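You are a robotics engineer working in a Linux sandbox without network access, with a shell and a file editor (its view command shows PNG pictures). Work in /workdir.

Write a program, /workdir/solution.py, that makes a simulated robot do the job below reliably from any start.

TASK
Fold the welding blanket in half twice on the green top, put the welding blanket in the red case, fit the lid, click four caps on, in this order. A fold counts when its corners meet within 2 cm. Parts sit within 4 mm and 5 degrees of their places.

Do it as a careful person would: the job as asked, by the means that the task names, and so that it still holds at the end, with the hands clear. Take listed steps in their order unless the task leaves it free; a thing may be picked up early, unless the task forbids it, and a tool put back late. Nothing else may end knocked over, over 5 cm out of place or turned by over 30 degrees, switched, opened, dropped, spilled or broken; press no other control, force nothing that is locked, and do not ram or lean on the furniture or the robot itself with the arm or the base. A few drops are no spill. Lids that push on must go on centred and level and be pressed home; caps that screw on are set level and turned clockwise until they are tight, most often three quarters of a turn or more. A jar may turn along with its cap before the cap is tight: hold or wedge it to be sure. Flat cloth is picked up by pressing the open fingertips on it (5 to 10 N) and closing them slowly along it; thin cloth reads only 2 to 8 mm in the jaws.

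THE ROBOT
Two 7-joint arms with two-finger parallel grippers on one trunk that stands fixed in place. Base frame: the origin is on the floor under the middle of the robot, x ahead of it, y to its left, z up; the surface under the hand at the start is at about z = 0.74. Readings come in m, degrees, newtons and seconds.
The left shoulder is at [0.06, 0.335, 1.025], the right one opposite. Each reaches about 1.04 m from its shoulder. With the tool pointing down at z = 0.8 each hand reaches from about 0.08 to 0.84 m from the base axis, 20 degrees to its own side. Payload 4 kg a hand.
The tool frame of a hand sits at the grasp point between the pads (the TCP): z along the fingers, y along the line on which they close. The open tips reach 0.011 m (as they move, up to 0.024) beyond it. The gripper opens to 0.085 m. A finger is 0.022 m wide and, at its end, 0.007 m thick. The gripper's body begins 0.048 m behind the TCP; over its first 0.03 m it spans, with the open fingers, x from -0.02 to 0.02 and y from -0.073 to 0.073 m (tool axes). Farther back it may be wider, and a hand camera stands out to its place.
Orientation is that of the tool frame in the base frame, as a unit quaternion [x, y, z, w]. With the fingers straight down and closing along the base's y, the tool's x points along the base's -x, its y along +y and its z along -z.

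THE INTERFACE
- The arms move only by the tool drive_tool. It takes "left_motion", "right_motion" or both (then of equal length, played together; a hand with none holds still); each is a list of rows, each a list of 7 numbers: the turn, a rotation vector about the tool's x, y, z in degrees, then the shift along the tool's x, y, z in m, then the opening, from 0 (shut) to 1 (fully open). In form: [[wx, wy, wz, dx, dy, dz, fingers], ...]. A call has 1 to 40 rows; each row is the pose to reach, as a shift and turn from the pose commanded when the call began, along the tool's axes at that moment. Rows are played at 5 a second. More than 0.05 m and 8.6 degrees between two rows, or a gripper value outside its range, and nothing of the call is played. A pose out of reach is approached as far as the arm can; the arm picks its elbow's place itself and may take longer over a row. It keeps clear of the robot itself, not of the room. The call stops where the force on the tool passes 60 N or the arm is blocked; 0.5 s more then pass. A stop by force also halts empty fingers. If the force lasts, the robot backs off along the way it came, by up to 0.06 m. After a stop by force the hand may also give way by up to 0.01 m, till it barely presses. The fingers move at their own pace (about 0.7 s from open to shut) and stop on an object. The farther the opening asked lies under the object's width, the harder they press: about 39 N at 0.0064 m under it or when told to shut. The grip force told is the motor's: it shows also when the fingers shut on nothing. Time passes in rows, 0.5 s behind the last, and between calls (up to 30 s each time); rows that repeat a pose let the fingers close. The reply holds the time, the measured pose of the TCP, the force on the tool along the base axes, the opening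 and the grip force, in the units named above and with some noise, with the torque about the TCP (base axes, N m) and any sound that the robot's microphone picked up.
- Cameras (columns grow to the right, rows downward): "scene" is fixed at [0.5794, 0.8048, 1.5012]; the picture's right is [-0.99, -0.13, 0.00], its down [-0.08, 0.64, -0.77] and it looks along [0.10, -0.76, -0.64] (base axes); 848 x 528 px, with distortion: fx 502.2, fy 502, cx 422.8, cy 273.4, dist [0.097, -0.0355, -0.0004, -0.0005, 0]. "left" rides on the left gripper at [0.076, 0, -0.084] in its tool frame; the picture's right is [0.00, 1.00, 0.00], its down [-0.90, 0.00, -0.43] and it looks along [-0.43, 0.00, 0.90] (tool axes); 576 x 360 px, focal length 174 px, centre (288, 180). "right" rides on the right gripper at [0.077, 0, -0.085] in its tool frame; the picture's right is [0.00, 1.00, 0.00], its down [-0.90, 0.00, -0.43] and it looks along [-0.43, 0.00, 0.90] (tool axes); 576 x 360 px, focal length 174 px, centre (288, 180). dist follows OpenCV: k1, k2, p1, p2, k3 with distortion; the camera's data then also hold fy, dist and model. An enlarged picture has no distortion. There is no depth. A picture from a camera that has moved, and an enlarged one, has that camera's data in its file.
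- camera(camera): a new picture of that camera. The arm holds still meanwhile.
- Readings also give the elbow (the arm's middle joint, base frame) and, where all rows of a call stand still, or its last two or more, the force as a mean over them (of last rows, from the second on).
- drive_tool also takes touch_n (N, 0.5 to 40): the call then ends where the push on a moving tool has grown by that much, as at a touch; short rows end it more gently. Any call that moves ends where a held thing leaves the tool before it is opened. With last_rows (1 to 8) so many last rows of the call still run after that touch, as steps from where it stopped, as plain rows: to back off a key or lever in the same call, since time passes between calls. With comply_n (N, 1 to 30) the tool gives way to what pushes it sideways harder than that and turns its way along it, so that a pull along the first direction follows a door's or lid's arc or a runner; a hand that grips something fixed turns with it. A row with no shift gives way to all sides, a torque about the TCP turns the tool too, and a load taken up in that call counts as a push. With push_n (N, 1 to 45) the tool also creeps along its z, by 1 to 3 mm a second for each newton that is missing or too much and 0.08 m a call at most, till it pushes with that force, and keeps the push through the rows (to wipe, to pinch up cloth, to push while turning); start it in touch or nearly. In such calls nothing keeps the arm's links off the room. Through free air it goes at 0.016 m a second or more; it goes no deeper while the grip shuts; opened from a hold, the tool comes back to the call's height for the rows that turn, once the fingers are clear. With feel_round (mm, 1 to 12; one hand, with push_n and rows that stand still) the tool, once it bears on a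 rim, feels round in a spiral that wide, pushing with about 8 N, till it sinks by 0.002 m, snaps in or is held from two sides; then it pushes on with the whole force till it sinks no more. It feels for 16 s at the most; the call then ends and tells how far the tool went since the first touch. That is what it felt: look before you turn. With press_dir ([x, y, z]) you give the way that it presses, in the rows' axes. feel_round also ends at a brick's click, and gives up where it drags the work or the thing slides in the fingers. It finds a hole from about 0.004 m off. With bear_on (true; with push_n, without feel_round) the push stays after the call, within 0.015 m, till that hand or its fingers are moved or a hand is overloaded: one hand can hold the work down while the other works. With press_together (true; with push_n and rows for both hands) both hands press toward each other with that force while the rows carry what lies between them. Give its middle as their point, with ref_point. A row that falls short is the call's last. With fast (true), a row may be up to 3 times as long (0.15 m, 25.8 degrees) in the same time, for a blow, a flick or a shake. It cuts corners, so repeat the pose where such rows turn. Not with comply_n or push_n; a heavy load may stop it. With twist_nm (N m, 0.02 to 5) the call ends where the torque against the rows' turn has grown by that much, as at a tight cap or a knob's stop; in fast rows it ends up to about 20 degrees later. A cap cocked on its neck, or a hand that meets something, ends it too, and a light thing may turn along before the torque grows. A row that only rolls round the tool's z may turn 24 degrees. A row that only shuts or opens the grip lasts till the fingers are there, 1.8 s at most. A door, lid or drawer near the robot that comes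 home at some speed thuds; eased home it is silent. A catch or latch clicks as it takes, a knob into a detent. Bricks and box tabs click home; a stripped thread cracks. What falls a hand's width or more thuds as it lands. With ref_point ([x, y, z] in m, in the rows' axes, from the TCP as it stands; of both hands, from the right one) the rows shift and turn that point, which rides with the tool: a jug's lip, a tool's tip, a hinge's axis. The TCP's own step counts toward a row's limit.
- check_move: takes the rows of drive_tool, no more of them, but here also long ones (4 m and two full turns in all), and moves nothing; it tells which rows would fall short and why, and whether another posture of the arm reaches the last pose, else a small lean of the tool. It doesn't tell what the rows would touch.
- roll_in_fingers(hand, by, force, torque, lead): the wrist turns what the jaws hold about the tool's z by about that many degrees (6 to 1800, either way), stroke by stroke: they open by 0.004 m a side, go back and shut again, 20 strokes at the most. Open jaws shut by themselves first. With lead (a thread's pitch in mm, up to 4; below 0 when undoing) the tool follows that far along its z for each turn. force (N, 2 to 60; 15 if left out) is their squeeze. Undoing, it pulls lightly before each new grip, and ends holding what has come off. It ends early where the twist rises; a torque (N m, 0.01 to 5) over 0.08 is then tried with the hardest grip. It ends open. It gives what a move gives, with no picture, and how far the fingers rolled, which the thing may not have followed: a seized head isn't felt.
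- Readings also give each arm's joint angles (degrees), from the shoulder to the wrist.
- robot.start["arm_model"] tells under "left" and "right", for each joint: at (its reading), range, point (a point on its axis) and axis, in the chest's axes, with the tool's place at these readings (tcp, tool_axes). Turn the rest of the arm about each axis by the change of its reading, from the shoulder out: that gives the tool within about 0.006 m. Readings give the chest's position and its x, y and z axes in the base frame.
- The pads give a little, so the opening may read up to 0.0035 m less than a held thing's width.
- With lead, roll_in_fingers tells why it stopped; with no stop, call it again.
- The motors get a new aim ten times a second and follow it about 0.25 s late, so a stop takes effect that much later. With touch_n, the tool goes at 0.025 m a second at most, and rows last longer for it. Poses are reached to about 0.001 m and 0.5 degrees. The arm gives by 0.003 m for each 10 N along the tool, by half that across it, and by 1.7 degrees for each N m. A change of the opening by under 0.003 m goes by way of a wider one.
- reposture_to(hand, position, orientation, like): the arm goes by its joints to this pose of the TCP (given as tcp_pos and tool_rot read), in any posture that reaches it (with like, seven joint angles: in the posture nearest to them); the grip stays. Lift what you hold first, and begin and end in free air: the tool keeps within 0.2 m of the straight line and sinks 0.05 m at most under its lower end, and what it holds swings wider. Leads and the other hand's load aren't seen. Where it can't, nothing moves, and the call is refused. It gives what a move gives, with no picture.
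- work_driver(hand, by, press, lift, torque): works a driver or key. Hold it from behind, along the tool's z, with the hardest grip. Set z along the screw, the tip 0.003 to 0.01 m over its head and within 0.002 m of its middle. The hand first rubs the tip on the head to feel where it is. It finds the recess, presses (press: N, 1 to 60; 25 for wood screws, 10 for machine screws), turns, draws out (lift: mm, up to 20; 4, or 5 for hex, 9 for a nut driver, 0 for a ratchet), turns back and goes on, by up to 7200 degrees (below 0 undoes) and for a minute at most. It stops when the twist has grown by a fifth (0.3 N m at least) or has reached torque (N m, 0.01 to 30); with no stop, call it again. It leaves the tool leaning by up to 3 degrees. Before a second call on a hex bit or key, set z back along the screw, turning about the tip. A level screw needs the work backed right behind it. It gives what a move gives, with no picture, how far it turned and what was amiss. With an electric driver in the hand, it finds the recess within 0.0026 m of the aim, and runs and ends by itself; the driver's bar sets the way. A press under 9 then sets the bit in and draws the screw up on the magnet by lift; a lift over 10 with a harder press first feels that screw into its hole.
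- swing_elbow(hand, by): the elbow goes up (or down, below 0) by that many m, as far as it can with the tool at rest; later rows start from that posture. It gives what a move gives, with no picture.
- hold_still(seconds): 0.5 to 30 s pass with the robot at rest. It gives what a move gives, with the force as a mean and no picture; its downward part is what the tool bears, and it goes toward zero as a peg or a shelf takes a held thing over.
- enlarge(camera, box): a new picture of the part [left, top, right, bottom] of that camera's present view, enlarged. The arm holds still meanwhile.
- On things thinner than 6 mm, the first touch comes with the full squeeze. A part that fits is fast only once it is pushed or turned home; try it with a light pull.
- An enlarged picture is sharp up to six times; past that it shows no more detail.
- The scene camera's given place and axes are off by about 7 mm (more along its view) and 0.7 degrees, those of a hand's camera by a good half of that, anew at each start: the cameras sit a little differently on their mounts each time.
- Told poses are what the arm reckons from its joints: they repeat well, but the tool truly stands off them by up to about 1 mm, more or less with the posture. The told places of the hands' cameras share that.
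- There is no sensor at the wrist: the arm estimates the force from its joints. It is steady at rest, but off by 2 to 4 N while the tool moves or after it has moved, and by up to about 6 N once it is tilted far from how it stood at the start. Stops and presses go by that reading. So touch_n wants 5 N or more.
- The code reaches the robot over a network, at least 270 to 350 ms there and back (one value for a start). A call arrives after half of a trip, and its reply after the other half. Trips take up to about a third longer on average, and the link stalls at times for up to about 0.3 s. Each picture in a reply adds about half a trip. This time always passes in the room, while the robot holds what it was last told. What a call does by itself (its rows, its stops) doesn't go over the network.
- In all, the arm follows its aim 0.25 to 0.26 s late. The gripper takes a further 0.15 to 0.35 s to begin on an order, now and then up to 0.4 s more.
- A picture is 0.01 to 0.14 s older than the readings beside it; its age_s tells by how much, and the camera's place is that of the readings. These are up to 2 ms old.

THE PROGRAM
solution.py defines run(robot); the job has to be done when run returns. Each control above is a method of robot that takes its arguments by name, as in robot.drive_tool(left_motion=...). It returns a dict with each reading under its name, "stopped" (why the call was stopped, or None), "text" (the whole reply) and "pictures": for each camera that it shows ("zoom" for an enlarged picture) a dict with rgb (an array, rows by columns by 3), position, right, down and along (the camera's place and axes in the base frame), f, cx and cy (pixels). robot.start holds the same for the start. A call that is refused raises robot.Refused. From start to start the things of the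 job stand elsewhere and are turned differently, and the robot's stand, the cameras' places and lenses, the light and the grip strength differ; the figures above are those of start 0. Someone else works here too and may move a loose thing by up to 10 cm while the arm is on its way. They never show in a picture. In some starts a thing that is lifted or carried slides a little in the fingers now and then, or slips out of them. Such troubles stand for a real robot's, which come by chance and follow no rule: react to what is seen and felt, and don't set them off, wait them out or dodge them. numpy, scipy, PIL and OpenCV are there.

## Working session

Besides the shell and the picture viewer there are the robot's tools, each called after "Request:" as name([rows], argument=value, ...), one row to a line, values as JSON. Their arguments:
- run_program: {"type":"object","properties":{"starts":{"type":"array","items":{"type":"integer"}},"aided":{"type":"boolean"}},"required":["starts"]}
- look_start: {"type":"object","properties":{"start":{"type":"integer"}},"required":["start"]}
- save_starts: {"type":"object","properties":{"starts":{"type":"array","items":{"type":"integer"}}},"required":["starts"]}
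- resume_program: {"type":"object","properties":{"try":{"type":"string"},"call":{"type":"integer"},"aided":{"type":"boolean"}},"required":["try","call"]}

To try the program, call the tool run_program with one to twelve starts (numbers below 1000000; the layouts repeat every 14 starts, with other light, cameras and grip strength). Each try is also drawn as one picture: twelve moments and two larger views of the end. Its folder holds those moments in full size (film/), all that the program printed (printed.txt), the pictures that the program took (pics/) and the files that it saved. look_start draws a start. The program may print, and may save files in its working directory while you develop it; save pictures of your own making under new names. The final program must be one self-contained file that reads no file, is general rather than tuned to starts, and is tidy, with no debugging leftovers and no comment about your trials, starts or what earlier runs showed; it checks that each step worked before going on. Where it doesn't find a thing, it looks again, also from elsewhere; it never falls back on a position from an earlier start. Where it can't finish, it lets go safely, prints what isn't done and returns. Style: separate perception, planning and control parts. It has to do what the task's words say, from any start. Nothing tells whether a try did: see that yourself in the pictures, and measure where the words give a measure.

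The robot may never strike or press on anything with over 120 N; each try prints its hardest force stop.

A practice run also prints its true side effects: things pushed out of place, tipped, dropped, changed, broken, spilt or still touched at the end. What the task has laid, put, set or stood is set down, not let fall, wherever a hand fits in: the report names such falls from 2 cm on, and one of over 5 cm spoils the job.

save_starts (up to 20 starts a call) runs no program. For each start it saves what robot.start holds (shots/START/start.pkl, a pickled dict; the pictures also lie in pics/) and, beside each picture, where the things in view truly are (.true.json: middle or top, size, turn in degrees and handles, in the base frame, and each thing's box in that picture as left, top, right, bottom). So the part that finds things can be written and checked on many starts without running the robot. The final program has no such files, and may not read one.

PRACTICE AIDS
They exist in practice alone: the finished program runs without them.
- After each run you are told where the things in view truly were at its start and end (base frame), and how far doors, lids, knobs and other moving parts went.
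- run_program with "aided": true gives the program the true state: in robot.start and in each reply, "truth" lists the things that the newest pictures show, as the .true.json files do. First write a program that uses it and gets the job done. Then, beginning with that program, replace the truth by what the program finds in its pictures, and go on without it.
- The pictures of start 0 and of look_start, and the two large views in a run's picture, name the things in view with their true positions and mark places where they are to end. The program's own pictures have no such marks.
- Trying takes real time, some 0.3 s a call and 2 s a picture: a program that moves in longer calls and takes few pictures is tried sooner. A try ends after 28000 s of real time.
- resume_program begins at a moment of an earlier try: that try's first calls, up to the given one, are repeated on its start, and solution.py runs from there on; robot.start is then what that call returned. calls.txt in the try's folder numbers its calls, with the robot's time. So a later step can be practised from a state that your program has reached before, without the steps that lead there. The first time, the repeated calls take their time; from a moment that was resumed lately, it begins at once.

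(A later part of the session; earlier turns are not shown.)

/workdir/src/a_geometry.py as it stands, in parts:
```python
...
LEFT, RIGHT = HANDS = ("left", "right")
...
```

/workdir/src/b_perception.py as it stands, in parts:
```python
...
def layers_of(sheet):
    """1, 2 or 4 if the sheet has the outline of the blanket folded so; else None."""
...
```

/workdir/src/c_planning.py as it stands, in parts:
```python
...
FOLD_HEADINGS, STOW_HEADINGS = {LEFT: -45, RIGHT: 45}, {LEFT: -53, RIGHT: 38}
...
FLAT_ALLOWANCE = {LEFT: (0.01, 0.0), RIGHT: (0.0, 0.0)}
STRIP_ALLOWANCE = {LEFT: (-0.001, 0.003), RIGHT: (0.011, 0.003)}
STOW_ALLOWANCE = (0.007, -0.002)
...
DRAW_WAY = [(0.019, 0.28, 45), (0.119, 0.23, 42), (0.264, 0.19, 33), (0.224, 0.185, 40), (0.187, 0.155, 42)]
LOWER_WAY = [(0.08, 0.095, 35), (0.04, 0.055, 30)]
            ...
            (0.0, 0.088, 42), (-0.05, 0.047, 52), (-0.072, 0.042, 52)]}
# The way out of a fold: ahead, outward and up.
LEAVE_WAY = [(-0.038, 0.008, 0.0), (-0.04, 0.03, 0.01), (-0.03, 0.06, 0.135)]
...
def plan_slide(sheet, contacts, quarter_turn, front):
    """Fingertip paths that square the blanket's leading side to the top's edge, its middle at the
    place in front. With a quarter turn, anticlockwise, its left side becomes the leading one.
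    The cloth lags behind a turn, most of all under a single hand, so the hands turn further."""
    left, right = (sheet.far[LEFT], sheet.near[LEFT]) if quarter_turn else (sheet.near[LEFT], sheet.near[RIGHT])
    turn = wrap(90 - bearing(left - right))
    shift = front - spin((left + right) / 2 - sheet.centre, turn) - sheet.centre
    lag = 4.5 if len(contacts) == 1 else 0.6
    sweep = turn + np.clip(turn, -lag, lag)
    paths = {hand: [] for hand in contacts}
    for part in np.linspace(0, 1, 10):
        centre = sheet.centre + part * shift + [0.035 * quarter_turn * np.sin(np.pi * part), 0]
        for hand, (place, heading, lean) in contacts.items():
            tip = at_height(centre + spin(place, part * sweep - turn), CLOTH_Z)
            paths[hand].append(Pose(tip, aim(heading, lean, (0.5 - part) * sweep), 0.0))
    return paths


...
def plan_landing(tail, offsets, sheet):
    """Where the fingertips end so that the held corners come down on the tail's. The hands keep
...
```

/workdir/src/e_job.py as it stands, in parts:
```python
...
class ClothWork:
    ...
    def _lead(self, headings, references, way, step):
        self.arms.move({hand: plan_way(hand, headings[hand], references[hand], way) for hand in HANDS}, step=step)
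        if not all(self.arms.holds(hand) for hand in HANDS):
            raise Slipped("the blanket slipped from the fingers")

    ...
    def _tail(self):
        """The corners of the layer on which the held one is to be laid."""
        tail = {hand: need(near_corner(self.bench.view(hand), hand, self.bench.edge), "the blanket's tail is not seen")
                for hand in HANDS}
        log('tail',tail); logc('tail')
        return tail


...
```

```bash
cd /workdir && cat src/e_job.py
```

```text
# ======================================================================================
# The job
# ======================================================================================

def need(thing, complaint):
    if thing is None or thing is False or thing is np.False_:
        raise Trouble(complaint)
    return thing


class Bench:
    """The arms, their cameras, and where the things were last seen."""

    def __init__(self, robot):
        self.arms = Arms(robot)
        self.mounts = {hand: np.zeros(6) for hand in HANDS}
        self.edge = self.case = self.lid = self.blanket = None
        self.caps, self.passed_over = [], []
        self.clicked = set()
        self.short_sides = dict.fromkeys(HANDS, BLANKET_SIDE / 2)

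    def view(self, hand, box=None):
        return View(self.arms.picture(hand, box), self.arms.measured(hand), self.arms.width(hand), self.mounts[hand])

    def rest(self, *hands):
        for hand in hands:
            if length(self.arms.told[hand].tip - REST[hand].tip) > 0.02:
                self.arms.travel({hand: REST[hand]})

    def let_go(self):
        """Sets down what the hands hold and takes them up into free air."""
        arms = self.arms
        for hand in HANDS:
            try:
                if arms.holds(hand):
                    if arms.told[hand].tip[2] > TABLE_Z + 0.01:
                        arms.touch(hand, with_height(arms.told[hand], TABLE_Z), step=0.005)
                    arms.set_fingers([hand], 0.5)
                if arms.told[hand].tip[2] < CRUISE_Z:
                    arms.move({hand: [within_reach(hand, with_height(arms.told[hand], CRUISE_Z))]}, step=0.02)
            except Trouble:
                continue

    def make_way_for(self, hand):
        self.rest(LEFT if hand == RIGHT else RIGHT)

    def look_from(self, hand, pose):
        self.make_way_for(hand)
        self.arms.travel({hand: pose})
        return self.view(hand)

    def look(self, hand, place, distance, z=TABLE_Z):
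        return self.look_from(hand, plan_look(hand, at_height(place, z), distance))

    def search(self, first):
        """Views of the whole top, one after the other, beginning at the given place."""
        places = [vec(self.edge + x, y) for x in (0.1, 0.3) for y in (0.5, 0.2, -0.1, -0.4, -0.65)]
        for place in [first, *sorted(places, key=lambda place: length(place - first))]:
            yield self.look(nearer_hand(place - [0, 0.1]), place, 0.36)

    def survey(self):
        """Calibrates the hand cameras on the blanket and finds all the things."""
        self.blanket = need(self._spot_blanket(), "the blanket was not found")
        views = {hand: [] for hand in HANDS}
        for poses in zip(*(plan_survey(hand, self.blanket) for hand in HANDS)):
            self.arms.travel(dict(zip(HANDS, poses)), height=0)
            for hand in HANDS:
                views[hand].append(self.view(hand))
        mounts, misfit = calibrate(views)
        need(misfit < 0.003, "the views of the blanket do not agree")
        self.mounts = mounts
        self.edge = need(find_table_edge(views[LEFT] + views[RIGHT]), "the edge of the top was not found")
        self.find_case(self.blanket + [-0.03, -0.38])
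        self.find_lid(self.blanket + [-0.03, 0.4])
        self.find_caps(len(STUDS), vec(self.edge + 0.1, self.lid.centre[1] - 0.05))

    def _spot_blanket(self):
        for y in (0.1, 0.3):
            self.arms.travel({hand: plan_survey(hand, vec(0.75, SIDE[hand] * (y - 0.1)))[0] for hand in HANDS})
            views = [self.view(hand) for hand in HANDS]
            seen = np.vstack([view.plane_map(CLOTH_Z)[largest_part(view.orange & on_table(view))] for view in views])
            if len(seen) > 10000:
                return np.percentile(seen, [1, 99], axis=0).mean(0)
        return None

    def find_case(self, place):
        """Measures the open case from above, and gives that view."""
        searching = self.search(place)
        for _ in range(6):
            view = self.look(RIGHT, place, 0.29, RIM_Z)
            region = case_region(view)
            known = self.case and region_of(view, self.case)
            for part in (region, known):
                case = part is not None and part.any() and fit_case(view, part)
                if case:
                    self.case = case
                    return view
            while region is None:
                view = need(next(searching, None), "the case was not found")
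                region = case_region(view)
            place = rough_place(view, region, TABLE_Z + 0.02)
        raise Trouble("the case could not be measured")

    def find_lid(self, place):
        """Measures the lid wherever it lies, and gives that view."""
        for view in self.search(place):
            lid = find_lid(view, self.case)
            if lid:
                self.lid = lid
                log('found lid',self.lid,true('case lid'))
                return view
        raise Trouble("the lid was not found")

    def find_caps(self, count, place):
        """Looks about till so many loose caps are known, or the whole top has been seen."""
        self.caps = []
        for view in self.search(place):
            self.caps = merged(self.caps + self.loose_caps(view))
            if len(self.caps) >= count:
                break
        log('found caps',self.caps)

    def loose_caps(self, view):
        return [cap for cap in find_caps(view, self.lid)
                if is_loose(cap, self.case) and all(apart(cap, other) for other in self.passed_over)]

    def obstacles(self):
        return self.caps, [self.case, self.lid]


class ClothWork:
    """Folds the blanket on the top and lays it in the case."""

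    def __init__(self, bench, caps):
        self.bench, self.arms, self.caps = bench, bench.arms, caps
        self.extra_overhang = 0.0

    def clear_room(self):
        """Moves caps that stand where the hands have to work."""
        bench, limit = self.bench, self._lane() + 0.245
        for _ in range(6):
            if len(bench.caps) < len(STUDS):
                bench.find_caps(len(STUDS), vec(bench.edge + 0.1, limit + 0.05))
            cap = next((cap for cap in bench.caps if cap.place[1] < limit), None)
            if cap is None:
                return
            self.caps.shift(cap, vec(cap.place[0], limit + 0.06), lambda spot: spot[1] > limit + 0.05)
        raise Trouble("a cap is still in the way")

    def fold_once(self):
        self._double(1, FLAT_CONTACTS, FLAT_ALLOWANCE)

    def fold_again(self):
        self._double(2, STRIP_CONTACTS, STRIP_ALLOWANCE)

    def stow(self):
        bench = self.bench
        if not blanket_inside(bench.find_case(bench.case.centre), bench.case):
            with self._safely(STOW_HEADINGS):
                self._lay_in_case(self._present(self._measure(), 4, PACKET_CONTACTS))
            need(blanket_inside(bench.find_case(bench.case.centre), bench.case), "the blanket does not lie in the case")
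            logc('stowed')

    def _double(self, layers, contacts, allowance):
        """Folds the blanket that lies in so many layers in half."""
        sheet = self._measure()
        if layers_of(sheet) != 2 * layers:
            with self._safely(FOLD_HEADINGS):
                self._fold(self._present(sheet, layers, contacts), allowance)
            need(layers_of(self._measure()) == 2 * layers, "the fold is not true")

    @contextmanager
    def _safely(self, headings):
        """On trouble, lays what the hands still hold of the blanket back on the top."""
        try:
            yield
        except Trouble:
            arms = self.arms
            if any(arms.holds(hand) for hand in HANDS):
                aside = self._lane() - np.mean([arms.told[hand].tip[1] for hand in HANDS])
                places = {hand: vec(self.bench.edge, arms.told[hand].tip[1] + aside) for hand in HANDS}
                ways = {hand: plan_way(hand, headings[hand], places[hand], SET_DOWN_WAY) for hand in HANDS}
                arms.move({hand: [raised(arms.told[hand], 0.04), *ways[hand]] for hand in HANDS}, step=0.02)
                self._leave_blanket()
            raise

    def _lay_in_case(self, sheet):
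        arms, bench = self.arms, self.bench
        grips = self._grip(sheet, STOW_HEADINGS)
        self._lead(STOW_HEADINGS, grips, HOIST_WAY, 0.02)
        places = plan_stowing(grips, bench.case)
        self._lead(STOW_HEADINGS, places, OVER_CASE_WAY, 0.02)
        shift = case_shift([bench.view(hand) for hand in HANDS], bench.case)
        log('case shift',shift)
        if shift.any():
            bench.case = bench.case._replace(centre=bench.case.centre + shift)
            places = plan_stowing(grips, bench.case)
            self._lead(STOW_HEADINGS, places, OVER_CASE_WAY[-1:], 0.01)
        arms.move({hand: plan_way(hand, STOW_HEADINGS[hand], places[hand], INTO_CASE_WAY[hand]) for hand in HANDS},
                  step=0.012, turn=5)
        arms.set_fingers(HANDS, 0.2)
        clear = {hand: backed(arms.told[hand], 0.05) for hand in HANDS}
        arms.move({hand: [pose, shifted(pose, [-0.04, 0, 0.06])] for hand, pose in clear.items()}, step=0.01)
        arms.move({LEFT: [edge_pose(LEFT, STOW_HEADINGS[LEFT], (bench.edge, self._lane() + 0.3), 0.2, 0)]})

    def _lane(self):
        """The y about which the blanket is folded, beside the case."""
        return self.bench.case.centre[1] + 0.365

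    def _measure(self):
        bench = self.bench
        for y in (bench.blanket[1], self._lane() + 0.15, self._lane() - 0.1):
            self.arms.travel({hand: plan_sheet_look(hand, y, bench.edge) for hand in HANDS})
            sheet = find_sheet({hand: bench.view(hand) for hand in HANDS}, bench.edge)
            log(sheet); logc('measure')
            if sheet:
                bench.blanket = sheet.centre
                if abs(sheet.centre[1] - y) < 0.12:
                    break
        else:
            raise Trouble("the blanket was not found")
        if sheet.size[0] > 0.7 * BLANKET_SIDE:
            left_side = BLANKET_SIDE if sheet.size[1] > 0.7 * BLANKET_SIDE else CREASE_SIDE
            return unrolled(sheet, {LEFT: left_side, RIGHT: BLANKET_SIDE}, bench.edge)
        bench.short_sides.update({hand: length(sheet.near[hand] - sheet.far[hand])
                                  for hand in HANDS if sheet.near[hand][0] > bench.edge - 0.005})
        return unrolled(sheet, bench.short_sides, bench.edge)

    def _present(self, sheet, layers, contacts):
        """Slides the blanket till the side that is to be gripped stands out over the top's edge."""
        edge = self.bench.edge
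        least, overhang, most = np.add(OVERHANG[layers], self.extra_overhang)
        for slides in range(6):
            need(layers_of(sheet) == layers, "the blanket does not lie as it should")
            quarter_turn = sheet.size[1] > 1.5 * sheet.size[0]
            leeway = 0.0015 * max(0, slides - 1)
            placed = (not quarter_turn and abs(sheet.centre[1] - self._lane()) < 0.025
                      and all(least - leeway < edge - corner[0] < most + leeway for corner in sheet.near.values()))
            if placed and (slides or not self.extra_overhang):
                return sheet
            self._slide(plan_slide(sheet, contacts, quarter_turn, vec(edge - overhang, self._lane())))
            sheet = self._measure()
        raise Trouble("the blanket could not be brought to the edge")

    def _slide(self, paths):
        arms = self.arms
        if LEFT not in paths:
            self.bench.rest(LEFT)
        arms.travel({hand: raised(path[0], 0.024) for hand, path in paths.items()}, height=TABLE_Z + 0.08)
        for hand, path in paths.items():
            need(arms.touch(hand, raised(path[0], -0.015)), "the fingers did not meet the blanket")
        heights = {hand: arms.told[hand].tip[2] - CLOTH_Z - 0.0015 for hand in paths}
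        arms.move({hand: [raised(pose, heights[hand]) for pose in path] + [raised(path[-1], 0.04)]
                   for hand, path in paths.items()}, step=0.012, turn=3.4)

    def _grip(self, sheet, headings):
        """Takes the two near corners and lifts them a little. Gives each hand's place on the top's edge."""
        arms, edge = self.arms, self.bench.edge
        places = {hand: vec(edge, sheet.near[hand][1] - SIDE[hand] * GRIP_IN) for hand in HANDS}
        for hand in HANDS:
            arms.reposture(hand, edge_pose(hand, headings[hand], places[hand] + [0.04, 0.07 * SIDE[hand]], 0.17, 5), -1)
        for hand in HANDS:
            corner = near_corner(self.bench.view(hand), hand, edge); log('corner',corner)
            need(corner is not None and length(corner - [edge - 0.018, sheet.near[hand][1]]) < 0.022,
                 "the blanket has been moved")
        ways = {hand: plan_edge_approach(hand, headings[hand], places[hand]) for hand in HANDS}
        arms.move({hand: [jaws_at(pose, CLOTH_OPENING) for pose in way[:-1]] for hand, way in ways.items()})
        arms.move({hand: [jaws_at(way[-1], CLOTH_OPENING)] for hand, way in ways.items()}, step=0.015)
        arms.move({hand: [jaws_at(way[-1], opening) for opening in (0.45, 0.3, 0.15, 0, 0, 0)]
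                   for hand, way in ways.items()})
        bunched = max(map(arms.width, HANDS)) > THICKEST[layers_of(sheet)]
        if bunched or not all(map(arms.holds, HANDS)):
            self.extra_overhang += -0.003 if bunched else 0.003
            arms.move({hand: [jaws_at(pose, CLOTH_OPENING) for pose in way[-1:] * 4 + way[::-1]]
                       for hand, way in ways.items()}, step=0.015)
            raise Trouble("the corners do not lie flat in the fingers")
        self.extra_overhang = 0.0
        places = {hand: places[hand] + [0, 0.002 * SIDE[hand]] for hand in HANDS}
        self._lead(headings, places, LIFT_WAY, 0.02)
        return places

    def _lead(self, headings, references, way, step):
        self.arms.move({hand: plan_way(hand, headings[hand], references[hand], way) for hand in HANDS}, step=step)
        if not all(self.arms.holds(hand) for hand in HANDS):
            raise Slipped("the blanket slipped from the fingers")

    def _fold(self, sheet, allowance):
        arms, edge = self.arms, self.bench.edge
        grips = self._grip(sheet, FOLD_HEADINGS)
        offsets = {hand: grips[hand] - sheet.near[hand] + allowance[hand] - [GRIP_OUT, 0] for hand in HANDS}
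        self._lead(FOLD_HEADINGS, grips, HANG_WAY, 0.025)
        self._lead(FOLD_HEADINGS, grips, DRAW_WAY, 0.018)
        tail = self._tail()
        for further in (0.012, 0.025):
            if min(corner[0] for corner in tail.values()) < edge:
                self._lead(FOLD_HEADINGS, {hand: grips[hand] + [further, 0] for hand in HANDS}, DRAW_WAY[2:], 0.018)
                tail = self._tail()
        self._lead(FOLD_HEADINGS, plan_landing(tail, offsets, sheet), LOWER_WAY, 0.02)
        self._lead(FOLD_HEADINGS, plan_landing(self._tail(), offsets, sheet), LAY_WAY, 0.02)
        corner = shifted(arms.told[RIGHT], [-0.008, -0.008, 0])
< truncated lines 301-331 >
...k:
    """Brings the lid within the right hand's reach and sets it over the studs."""

    def __init__(self, bench):
        self.bench, self.arms = bench, bench.arms
        self.case_in_doubt = False

    def fit(self):
        bench = self.bench
        bench.find_lid(bench.lid.centre)
        lid = bench.lid
        if self._seated(lid):
            return
        if (self._on_case(lid) and self.case_in_doubt) or not plan_lid_carry(RIGHT, lid, self._seat(), True):
            hand = nearer_hand(lid.centre)
            place = plan_lid_handover(hand, lid, self._seat(), bench.caps, bench.edge)
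            self._carry(hand, need(place, "there is no free place to hand the lid over"), False)
        if not self._on_case(bench.lid):
            bench.find_case(bench.case.centre)
        self._carry(RIGHT, self._seat(), True)
        bench.find_lid(bench.case.centre)
        need(self._seated(bench.lid), "the lid does not sit on the case")

    def _seat(self):
        return self.bench.case._replace(z=SEATED_LID_Z)

    def _on_case(self, lid):
        return plate_distance(self.bench.case, plate_rim(lid)).min() < -0.003

    def _seated(self, lid):
        seat = self._seat()
        return (length(lid.centre - seat.centre) < 0.008 and abs(wrap(lid.yaw - seat.yaw, 180)) < 3
                and abs(lid.z - seat.z) < 0.006 and np.degrees(lid.tilt.magnitude()) < 2)

    def _carry(self, hand, goal, onto_studs):
        arms, bench = self.arms, self.bench
        put = self._take(hand, goal, onto_studs)
        try:
            arms.travel({hand: raised(put, 0.04)}, height=max(put.tip[2], arms.told[hand].tip[2]) + 0.04, step=0.025)
        finally:
            bench.lid = goal._replace(centre=arms.told[hand].tip[:2])
        held = refit_lid(bench.view(hand), goal._replace(z=goal.z + 0.04), bench.case)
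        log('held',held,true('case lid')); log('goal',goal,true('red case'))
        need(arms.holds(hand), "the lid slipped from the fingers")
        if held and reaches(hand, raised(corrected(arms.told[hand], held, goal), 0.025), 0.004):
            put = corrected(arms.told[hand], held, goal)
        arms.move({hand: [raised(put, 0.025 if onto_studs else 0.015)]}, step=0.01, turn=4)
        self.case_in_doubt = onto_studs
        arms.touch(hand, raised(put, -0.008))
        if onto_studs and arms.told[hand].tip[2] > put.tip[2] + 0.005:
            arms.press(hand, 10, feel_round=6)
        arms.set_fingers([hand], LID_OPENING)
        arms.move({hand: [backed(arms.told[hand], 0.04)]}, step=0.02)

    def _take(self, hand, goal, level):
        """Grips the handle after a close look, and gives the hand's pose for the lid at the goal."""
        arms, bench = self.arms, self.bench
        for _ in range(4):
            lid = bench.lid
            take, _ = need(plan_lid_carry(hand, lid, goal, level), "the lid is out of reach")
            bench.make_way_for(hand)
            arms.travel({hand: within_reach(hand, raised(take, LID_HOVER))._replace(opening=LID_OPENING)})
            seen = refit_lid(bench.view(hand), lid, bench.case)
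            log('lid',seen,true('case lid'))
            if seen and length(seen.centre - lid.centre) < 0.015:
                bench.lid = seen
                break
            bench.find_lid(lid.centre)
        else:
            raise Trouble("the lid could not be measured")
        take, put = need(plan_lid_carry(hand, bench.lid, goal, level), "the lid is out of reach")
        arms.travel({hand: raised(take, 0.035)}, height=0)
        need(not arms.touch(hand, take, 12, 0.005), "the fingers met something above the handle")
        arms.set_fingers([hand], 0.0)
        need(0.01 < arms.width(hand) < 0.024, "the handle is not in the fingers")
        return put


class CapWork:
    """Fetches the caps one by one and clicks them onto the studs."""

    def __init__(self, bench):
        self.bench, self.arms = bench, bench.arms

    def fit(self):
        bench = self.bench
        bench.passed_over = []
        bare = self._bare_studs()
        if len(bench.caps) < len(bare):
            bench.find_caps(len(bare), self._middle())
        for index in sorted(bare, key=lambda index: -studs_of(bench.case)[index, 0]):
            lean = lean_for(RIGHT, studs_of(bench.case), SEATED_LID_Z)
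            self._fetch(lean)
            try:
                self._set_on(index, lean)
            finally:
                if self.arms.holds(RIGHT):
                    self._put_back(lean)
        need(not self._bare_studs(), "a stud is still bare")
        for index in set(range(len(STUDS))) - bench.clicked:
            self._press_home(index)

    def _middle(self):
        """The place where caps are handed over."""
        return vec(self.bench.edge + 0.14, max(-0.04, self.bench.case.centre[1] + 0.3))

    def _bare_studs(self):
        """Measures the shut case, looks at both pairs of studs and tells which have no cap."""
        bench = self.bench
        view = bench.find_lid(bench.case.centre)
        need(abs(bench.lid.z - SEATED_LID_Z) < 0.008, "the lid is not on the case")
        bench.lid = lid = fit_to_height(view, bench.lid, SEATED_LID_Z)
        bench.case = bench.case._replace(centre=lid.centre, yaw=bench.case.yaw + wrap(lid.yaw - bench.case.yaw, 180))
        studs, bare = studs_of(bench.case), set()
        for pair in ([0, 1], [2, 3]):
            view = bench.look(RIGHT, studs[pair].mean(0), 0.22, SEATED_LID_Z)
            bare |= {index for index in pair if stud_is_bare(view, studs[index])}
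        bench.clicked -= bare
        log('bare',bare,bench.clicked)
        return bare

    def _fetch(self, lean):
        """Gets an upright cap into the right hand."""
        bench, middle = self.bench, self._middle()

        def at_hand(spot):
            return plan_cap_grip(RIGHT, Cap(spot), lean, [], [bench.case]) is not None

        for _ in range(12):
            if not bench.caps:
                bench.find_caps(1, middle)
            need(len(bench.caps) > 0, "no loose cap was found within reach")
            cap = min(bench.caps, key=lambda cap: cap.place[1])
            cap = self._examine(RIGHT if at_hand(cap.place) else nearer_hand(cap.place), cap)
            if not cap:
                continue
            if cap.mouth[2] >= 0:
                self._turn_upward(cap)
                continue
            grip = plan_cap_grip(RIGHT, cap, lean, *bench.obstacles())
            if not grip:
                self._move(cap, self._free_spot(middle, lambda spot: at_hand(spot + 0.005)))
            elif self._take(RIGHT, cap, grip):
                return
        raise Trouble("no cap could be picked up")

    def _turn_upward(self, cap):
        """Tips a toppled cap a quarter turn toward upright, or brings it to where that can be done."""
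        (caps, plates), edge = self.bench.obstacles(), self.bench.edge
        turn = plan_quarter_turn(cap, caps, plates, edge)
        if not turn:
            others, middle = others_than(cap, caps), self._middle()
            wanted = vec(middle[0] + 0.04, np.clip(cap.place[1], middle[1], middle[1] + 0.3))
            self._move(cap, self._free_spot(wanted, lambda spot: can_tip_at(spot, others, plates, edge)))
            return
        hand, take, put = turn
        if self._take(hand, cap, take):
            self.arms.move({hand: [raised(take, 0.015), raised(put, 0.015)]}, step=0.01)
            self._set_down(hand, put, Cap(cap.place))

    def shift(self, cap, wanted, allowed):
        """Moves a cap to a free place near the wanted one."""
        cap = self._examine(nearer_hand(cap.place), cap)
        if cap:
            self._move(cap, self._free_spot(wanted, allowed))

    def _free_spot(self, wanted, allowed=lambda spot: True):
        bench = self.bench
        spots = (spot for room in (0.05, 0.032) for spot in free_spots(wanted, room, *bench.obstacles(), bench.edge))
        return need(next(filter(allowed, spots), None), "there is no free place for a cap")

    def _examine(self, hand, cap):
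        """The cap as it shows from close above, or None if it is no longer there."""
        bench = self.bench
        for lean in (16, 30):
            view = bench.look_from(hand, plan_close_look(hand, cap, lean, *bench.obstacles()))
            seen = sorted(bench.loose_caps(view), key=lambda other: length(other.place - cap.place))
            bench.caps = merged(seen + others_than(cap, bench.caps))
            log('cap',cap,seen[:1],true('black cap'))
            if seen and length(seen[0].place - cap.place) < 0.012:
                cap = seen[0]
            column, row = (int(number) for number in view.pixels(cap_middle(cap)))
            view = bench.view(hand, [column - 64, row - 40, column + 64, row + 40])
            close = next((other for other in find_caps(view, bench.lid) if not apart(other, cap)), None)
            if close:
                bench.caps = merged([close._replace(mouth=UP) if close.mouth[2] and shows_bore(view, close) else close,
                                     *bench.caps])
                log('zoom',bench.caps[0])
                return bench.caps[0]
        self._pass_over(cap)
        return None

    def _take(self, hand, cap, grip):
        """Shuts the fingers on the cap, and tells whether they hold it."""
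        arms, bench = self.arms, self.bench
        bench.make_way_for(hand)
        above, height = plan_cap_approach(hand, arms.told[hand], grip, bench.case)
        arms.travel({hand: above._replace(opening=CAP_OPENING)}, height)
        need(not arms.touch(hand, grip, 10, 0.005), "the fingers met something beside the cap")
        width = gripped_width(grip, cap)
        arms.set_fingers([hand], (width - CAP_SQUEEZE) / FULL_OPENING)
        if not arms.holds(hand) or abs(arms.width(hand) - width) > 0.002:
            self._release(hand)
            return False
        bench.caps = others_than(cap, bench.caps)
        return True

    def _carry(self, hand, goal):
        route = plan_cap_route(hand, self.arms.told[hand], goal, self.bench.obstacles()[1], self.bench.edge)
        self.arms.follow({hand: route}, step=0.025)
        if not self.arms.holds(hand):
            raise Slipped("the cap slipped from the fingers")

    def _set_down(self, hand, pose, cap):
        self.arms.touch(hand, raised(pose, -0.001))
        self._release(hand)
        self.bench.caps.append(cap)

    def _release(self, hand):
        self.arms.set_fingers([hand], CAP_OPENING)
        self.arms.move({hand: [backed(raised(self.arms.told[hand], 0.01), 0.02)]}, step=0.02)

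    def _move(self, cap, spot):
        plan = plan_cap_move(cap, spot, *self.bench.obstacles())
        if not plan:
            self._pass_over(cap)
            return
        hand, grip, put = plan
        if self._take(hand, cap, grip):
            self._carry(hand, raised(put, 0.012))
            self._set_down(hand, put, Cap(spot))

    def _pass_over(self, cap):
        """Leaves aside what is no cap after all, or one that no hand can grip."""
        self.bench.passed_over.append(cap)
        self.bench.caps = others_than(cap, self.bench.caps)

    def _put_back(self, lean):
        spot = self._free_spot(self._middle())
        put = cap_pose(spot, TABLE_Z, azimuth(RIGHT, spot), lean)
        self._carry(RIGHT, raised(put, 0.012))
        self._set_down(RIGHT, put, Cap(spot))

    def _set_on(self, index, lean):
        """Brings the held cap over the stud, corrects by what the camera shows there, and presses it on."""
        arms, bench = self.arms, self.bench
        stud = studs_of(bench.case)[index]
        heading = azimuth(RIGHT, stud)
        behind = Cap(stud - spin([0.022, 0], heading), SEATED_LID_Z + CAP_HOVER)
        self._carry(RIGHT, cap_pose(behind.place, behind.z, heading, lean))
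        view = bench.view(RIGHT)
        seen = need(find_stud(view, stud), "the stud is not where it was")
        offset = held_cap_offset(view, behind, heading)
        home = cap_pose(seen - offset, SEATED_LID_Z, heading, lean)
        log('stud',stud,seen,'held',offset,behind.place+offset,[t for t in true('black cap') if t['centre'][2]>.82],true('red case'))
        arms.move({RIGHT: [raised(home, 0.02)]}, step=0.015)
        snaps = arms.snaps
        arms.touch(RIGHT, home)
        arms.set_fingers([RIGHT], 0.0)
        arms.press(RIGHT, 25, feel_round=4)
        log('above home',arms.told[RIGHT].tip-home.tip)
        sunk = abs(arms.told[RIGHT].tip[2] - home.tip[2]) < 0.006
        need(arms.snaps > snaps or sunk, "the cap did not go onto its stud")
        self._release(RIGHT)
        if arms.snaps > snaps:
            bench.clicked.add(index)

    def _press_home(self, index):
        """Presses with the shut fingertips on a cap that sits on its stud but has not clicked."""
        arms = self.arms
        stud = studs_of(self.bench.case)[index]
        rot = aim(azimuth(RIGHT, stud), max(4, lean_for(RIGHT, [stud + [0.01, 0]], SEATED_LID_Z)))
        top = Pose(at_height(stud, SEATED_LID_Z + CAP_HEIGHT) + rot.apply([0.01, 0, 0]), rot, 0.0)
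        snaps = arms.snaps
        arms.travel({RIGHT: raised(top, 0.02)})
        need(arms.touch(RIGHT, raised(top, -0.005)), "the cap is not on its stud")
        log('top',arms.told[RIGHT].tip-top.tip)
        for force in (25, 35):
            arms.press(RIGHT, force, rows=8)
            log('top',arms.told[RIGHT].tip-top.tip)
            if arms.snaps > snaps:
                break
        proud = arms.told[RIGHT].tip[2] - top.tip[2]
        arms.move({RIGHT: [raised(top, 0.03)]}, step=0.01)
        need(arms.snaps > snaps or proud < 0.0035, "a cap has not clicked")
        self.bench.clicked.add(index)


def steps_of(bench):
    """The job's steps: what each is called, how it is done and how often it may be tried."""
    caps = CapWork(bench)
    cloth = ClothWork(bench, caps)
    return [("find the things", bench.survey, 3),
            ("make room for folding", cloth.clear_room, 3),
            ("fold the blanket in half", cloth.fold_once, 4),
            ("fold it in half again", cloth.fold_again, 4),
            ("put it in the case", cloth.stow, 4),
            ("fit the lid", LidWork(bench).fit, 6),
            ("click the caps on", caps.fit, 6)]


def attempt(bench, name, step, tries):
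    """Repeats a step till it has worked. A slip uses up only a part of a try."""
    while tries > 0:
        try:
            step()
            return True
        except Trouble as trouble:
            print(f"Trying to {name}: {trouble}.")
            tries -= 0.25 if isinstance(trouble, Slipped) else 1
            bench.let_go()
    return False


def run(robot):
    bench = Bench(robot)
    steps = steps_of(bench)
    while steps and attempt(bench, *steps[0]):
        steps.pop(0)
    attempt(bench, "take the hands away", lambda: bench.rest(*HANDS), 2)
    print("Not done: " + ", ".join(name for name, _, _ in steps) + "." if steps else "The job is done.")
```

```bash
cd /workdir && sed -n 285,335p src/e_job.py; cat dev/mk.sh; cat dev/fs.py; cat dev/tl.py; cat dev/hook.py
```

```text
            raise Slipped("the blanket slipped from the fingers")

    def _fold(self, sheet, allowance):
        arms, edge = self.arms, self.bench.edge
        grips = self._grip(sheet, FOLD_HEADINGS)
        offsets = {hand: grips[hand] - sheet.near[hand] + allowance[hand] - [GRIP_OUT, 0] for hand in HANDS}
        self._lead(FOLD_HEADINGS, grips, HANG_WAY, 0.025)
        self._lead(FOLD_HEADINGS, grips, DRAW_WAY, 0.018)
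        tail = self._tail()
        for further in (0.012, 0.025):
            if min(corner[0] for corner in tail.values()) < edge:
                self._lead(FOLD_HEADINGS, {hand: grips[hand] + [further, 0] for hand in HANDS}, DRAW_WAY[2:], 0.018)
                tail = self._tail()
        self._lead(FOLD_HEADINGS, plan_landing(tail, offsets, sheet), LOWER_WAY, 0.02)
        self._lead(FOLD_HEADINGS, plan_landing(self._tail(), offsets, sheet), LAY_WAY, 0.02)
        corner = shifted(arms.told[RIGHT], [-0.008, -0.008, 0])
        self._leave_blanket()
        if layers_of(sheet) == 2:
            self._pat(corner)

    def _leave_blanket(self):
        """Slackens the held side, so that it does not spring. The hands then draw out one after the other."""
        arms = self.arms
        arms.move({hand: [shifted(arms.told[hand], [0, -0.0045 * SIDE[hand], 0])] for hand in HANDS}, step=0.002)
        for hand in HANDS:
            opened = raised(arms.told[hand], LEAVE_OPENING * FULL_OPENING / 2)._replace(opening=LEAVE_OPENING)
            arms.move({hand: [opened] * 3})
            way = [shifted(opened, [ahead, aside * SIDE[hand], up]) for ahead, aside, up in LEAVE_WAY]
            arms.move({hand: way}, step=0.012)

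    def _pat(self, corner):
        """Lays the corners flat that stand up after the right hand's grip."""
        arms = self.arms
        clear = arms.told[RIGHT]
        arms.move({RIGHT: [raised(corner, 0.05), raised(corner, 0.015)]}, step=0.015)
        arms.touch(RIGHT, raised(corner, -0.012))
        arms.move({RIGHT: [raised(corner, 0.04), clear]}, step=0.015)

    def _tail(self):
        """The corners of the layer on which the held one is to be laid."""
        tail = {hand: need(near_corner(self.bench.view(hand), hand, self.bench.edge), "the blanket's tail is not seen")
                for hand in HANDS}
        log('tail',tail); logc('tail')
        return tail


class LidWork:
    """Brings the lid within the right hand's reach and sets it over the studs."""

    def __init__(self, bench):
        self.bench, self.arms = bench, bench.arms
#!/bin/bash
# dev/mk.sh [extra files...]: builds solution.py
cd /workdir; cat src/*.py "$@" > solution.py; python3 -m py_compile solution.py; rm -rf __pycache__
import sys,re,json,numpy as np
for d in sys.argv[1:]:
    L=open(d+'/log.txt').read().splitlines(); step=-1; last={}; n={}; tails={}
    for l in L:
        if l.startswith('STEP'): step=int(l.split()[1])
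        if l.startswith('CLOTH'):
            C=np.array(json.loads(l[l.index('[['):l.index(']]')+2]))
            if 'tail' in l: tails.setdefault(step,[]).append(C)
            elif 'hang' not in l: last[step]=(C,l.split('top')[1].split()[0])
        if '[_slide<' in l: n[step]=n.get(step,0)+1
    mm=lambda v:'('+','.join(f'{x*1000:+3.0f}' for x in v[:2])+')'
    o=d.split('/')[-1].ljust(13)
    if 2 in last: C=last[2][0]; o+=f'F1 L{mm(C[0]-C[3])} R{mm(C[1]-C[2])} x{C[2:,0].min():.3f} n{len(tails.get(2,[]))} '
    mx=lambda C:max(np.linalg.norm(a-b) for a in C for b in C)*1000
    if 3 in last: C=last[3][0]; o+=f'F2 {mm((C[0]+C[3]-C[1]-C[2])/2)} max{mx(C):3.0f} x{C[1:3,0].min():.3f} n{len(tails.get(3,[]))} '
    if 4 in last: C=last[4][0]; o+=f'IN {mm((C[0]+C[3]-C[1]-C[2])/2)} max{mx(C):3.0f} top{last[4][1]} '
    print(o,'slides',*n.values())
import sys,re,numpy as np
for d in sys.argv[1:]:
    o=d[5:].ljust(12)
    for l in open(d+'/log.txt'):
        if l.startswith('STEP 3'): o=o.ljust(60)+'| '
        if l.startswith('tail'):
            A=[np.array(x.split(','),float) for x in re.findall(r'\[([^\]]*)\]',l)]; o+=f'({1000*(A[0][0]-.511):.0f},{1000*(A[1][0]-.511):.0f}) '
    print(o)


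# ---- development hooks
import builtins, time as _time, pickle as _pickle, sys as _sys
np.set_printoptions(precision=4, suppress=True, linewidth=200)
def log(*a):
    with open('log.txt','a') as f: builtins.print(*[__import__('re').sub(r'(\.\d{4})\d+',r'\1',str(x).replace('np.float64','').replace('array','')) for x in a],file=f)
Plate.__repr__=lambda p:f'P({p.centre} {p.yaw:.1f} z{p.z:.4f} t{p.tilt.as_rotvec(degrees=True)[:2].round(1)})'
Sheet.__repr__=lambda p:f'Sheet({p.size} near {p.near[LEFT]} {p.near[RIGHT]} far {p.far[LEFT]} {p.far[RIGHT]})'
Cap.__repr__=lambda c:f'C({c.place} z{c.z:.3f} '+({-1:'up',1:'DOWN'}.get(int(c.mouth[2])) or f'SIDE{bearing(c.mouth):.0f}')+')'
class _T(dict):
    def __repr__(s): return f"T({s.get('centre')} t{s.get('tilt')})" if 'cap' in s['name'] else f"T({s.get('centre')} {s.get('yaw')} t{s.get('tilt')} {s.get('foot_top_z')})"
_T0=_time.time()
class _Spy:
    def __init__(s,r): s.r=r; s.start=r.start; s.Refused=r.Refused; s.truth=r.start.get('truth'); s.n=0; s.k=0
    def __getattr__(s,name):
        def call(**kw):
            f=_sys._getframe(1); names=[]
            while f:
                if f.f_code.co_name not in('_play','_call','move','call','run','<module>','_run_code','_run_module_code','run_path','_run_module_as_main','<dictcomp>','<listcomp>','attempt','<lambda>','work'): names.append(f.f_code.co_name)
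                f=f.f_back
            who='<'.join(names[:3])
            try: L=getattr(s.r,name)(**kw)
            except s.r.Refused as e: log('REFUSED',who,e); raise
            s.n+=1
            if L.get('truth'): s.truth=L['truth']
            if name in('camera','enlarge'): log(f"{s.n} [{who}] {name} {kw['camera']}"); return L
            extra=[l for l in L['text'].splitlines() if not l.startswith(('left_','right_','chest','time','left joints','right joints'))]
            hs=[h for h in HANDS if h+'_motion' in kw or kw.get('hand')==h]
            def st(h):
                tip=np.array(L[h+'_tcp_pos'])+Rotation.from_quat(L[h+'_tool_rot']).apply([0,0,.023])
                return f"{h[0]} {tip} F{L[h+'_ft_force']} w{L[h+'_gripper_width']} g{L[h+'_grasp_force']:.0f} J{[int(j) for j in L[h+'_joint angles']]}"
            log(f"{s.n} [{who}] t={L['time']} r={_time.time()-_T0:.0f}",' | '.join(map(st,hs)),*(['!!',extra] if extra else []))
            return L
        return call
def true(name):
    t=SPY.truth; t=t['things'] if isinstance(t,dict) else t
    return [_T(x) for x in t or [] if x['name']==name]
def logc(tag):
    t=true('welding blanket')
    if not t: return
    t=t[0]; C=np.array(t['own_corners'])
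    log('CLOTH',tag,t['own_corners'],'top',t['top_z'],'open',t['lies_open'],[int(1000*np.linalg.norm(C[i]-C[j])) for i,j in((0,3),(1,2),(0,1),(2,3),(0,2),(1,3))])
def print(*a): log('PRINT',*a); builtins.print(*a)
_steps=steps_of
def steps_of(bench):
    def wrapped(k,name,step):
        def go():
            log('STEP',k,name,'after call',SPY.n)
            _pickle.dump({a:(('P',*v) if isinstance(v,Plate) else v) for a,v in bench.__dict__.items() if a!='arms'}|{'passed_over':[],'caps':[tuple(c) for c in bench.caps],'_bend':bench.arms.wrist_bend,'_k':k},open(f'state{SPY.n}.pkl','wb'))
            step()
        return go
    out=[(name,wrapped(k,name,step),min(n,globals().get('MAXTRY',9))) for k,(name,step,n) in enumerate(_steps(bench))]
    if 'STATE' in globals():
        import base64
        st=_pickle.loads(base64.b64decode(STATE)); k=st.pop('_k'); bench.arms.wrist_bend=st.pop('_bend')
        bench.__dict__.update({a:(Plate(*v[1:]) if isinstance(v,tuple) and v and isinstance(v[0],str) else v) for a,v in st.items()})
        bench.caps=[Cap(*c) if isinstance(c,tuple) else Cap(c) for c in bench.caps]
        out=[o for i,o in enumerate(out) if i>=k and i in globals().get('ONLY',range(99))]
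    elif 'ONLY' in globals(): out=[out[i] for i in ONLY]
    return out
_run=run
def run(robot):
    global SPY
    SPY=_Spy(robot); _run(SPY)
```

```bash
cd /workdir && cat dev/ed.py && python3 - <<'E'
import re
p='src/e_job.py'; s=open(p).read()
old=s[s.index("        self._lead(FOLD_HEADINGS, grips, DRAW_WAY, 0.018)"):s.index("        self._lead(FOLD_HEADINGS, plan_landing(tail, offsets, sheet), LOWER_WAY")]
new='''        way = DRAW_WAY
        for further in DRAWS[layers_of(sheet)]:
            self._lead(FOLD_HEADINGS, {hand: grips[hand] + [further, 0] for hand in HANDS}, way, 0.018)
            tail, way = self._tail(), DRAW_WAY[2:]
            if min(corner[0] for corner in tail.values()) >= edge:
                break
'''
s=s.replace(old,new); open(p,'w').write(s)
p='src/c_planning.py'; s=open(p).read()
s=s.replace('''# The way out of a fold''','''# By the blanket's layers: how much further it is drawn each time, till its tail lies wholly on the top.
DRAWS = {1: (0.0, 0.012, 0.025), 2: (-0.014, 0.0, 0.015)}
# The way out of a fold''')
s=s.replace("lag = 4.5 if","lag = 3.5 if")
s=s.replace("STRIP_ALLOWANCE = {LEFT: (-0.001, 0.003)","STRIP_ALLOWANCE = {LEFT: (-0.002, 0.003)")
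open(p,'w').write(s)
E
cat /tmp/x5.py; dev/mk.sh dev/hook.py /tmp/x5.py; python3 dev/fs.py runs/064* runs/065*
```

```text
def sub(s,a,b):
    assert s.count(a)==1,(s.count(a),a); return s.replace(a,b)
def cut(s,a,b,new):
    i=s.index(a); j=s.index(b,i); return s[:i]+new+s[j:]
ONLY=[0,1,2,3,4]
064_start15  F1 L( -1, -2) R( -2, +4) x0.522 n3 F2 ( -2, +1) max  7 x0.532 n3 IN ( -2, +0) max  5 top0.773  slides 1 1 1
064_start16  F1 L( +1, -2) R( -3, +4) x0.527 n3 F2 ( -3, +1) max  8 x0.529 n3 IN ( +0, -1) max  5 top0.774  slides 1 2 1
064_start27  F1 L( -2, -1) R( -2, +2) x0.525 n3 F2 ( -1, +1) max  7 x0.543 n3 IN ( +0, +1) max  6 top0.772  slides 1 1 1
064_start30  F1 L( +2, -2) R( +0, +3) x0.537 n4 F2 ( -2, +3) max  7 x0.542 n3 IN ( -2, +4) max  6 top0.775  slides 1 3 1
064_start34  F1 L( -5, -2) R( -2, +2) x0.523 n3 F2 ( -2, +6) max 14 x0.548 n3 IN ( -2, +6) max 14 top0.77  slides 1 1 20
064_start51  F1 L( -1, -2) R( -2, +4) x0.529 n3 F2 ( -6, +3) max  9 x0.529 n3 IN ( -3, +4) max  8 top0.78  slides 1 1 1
064_start54  F1 L( +0, +0) R( -2, +4) x0.516 n3 F2 ( -3, +4) max  6 x0.538 n3 IN ( +0, +4) max  5 top0.773  slides 1 1 1
064_start8   F1 L( +1, -4) R( -4, +5) x0.538 n4 F2 ( +0, -3) max  9 x0.539 n3 IN ( +1, -1) max  7 top0.77  slides 1 1 1
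065_start30  F1 L( +2, -2) R( +1, +3) x0.533 n4 F2 ( -2, +5) max  9 x0.556 n2 IN ( -2, +5) max  9 top0.765  slides 1 1 1
065_start34  F1 L( -1, -2) R( -3, +4) x0.533 n2 F2 ( +2, +8) max 12 x0.556 n2 IN ( +4, +7) max 10 top0.773  slides 1 2 1
065_start54  F1 L( -2, -2) R( +2, +2) x0.518 n2 F2 ( -2, -3) max 13 x0.550 n2 IN ( -0, -2) max 11 top0.773  slides 1 2 1
065_start57  F1 L( +4, -3) R( +3, +2) x0.519 n3 F2 ( -4, -1) max 11 x0.556 n2 IN ( -1, -4) max 10 top0.771  slides 1 1 1
065_start59  F1 L( +0, -1) R( +1, +2) x0.525 n2 F2 ( -5, -9) max 14 x0.557 n2 IN ( -5, -7) max 12 top0.77  slides 1 1 1
065_start60  F1 L( -2, -2) R( +0, +5) x0.526 n2 F2 ( -6,+10) max 15 x0.559 n2 IN ( -6,+14) max 17 top0.766  slides 1 1 1
065_start61  F1 L( +1, -3) R( -2, +1) x0.510 n2 F2 ( +1, +7) max 11 x0.544 n2 IN ( -1, +6) max 10 top0.769  slides 1 2 1
065_start63  F1 L( -1, -3) R( +2, +2) x0.523 n2 F2 ( -2, +2) max 10 x0.554 n2 IN ( -1, +1) max  8 top0.781  slides 1 1 1
```

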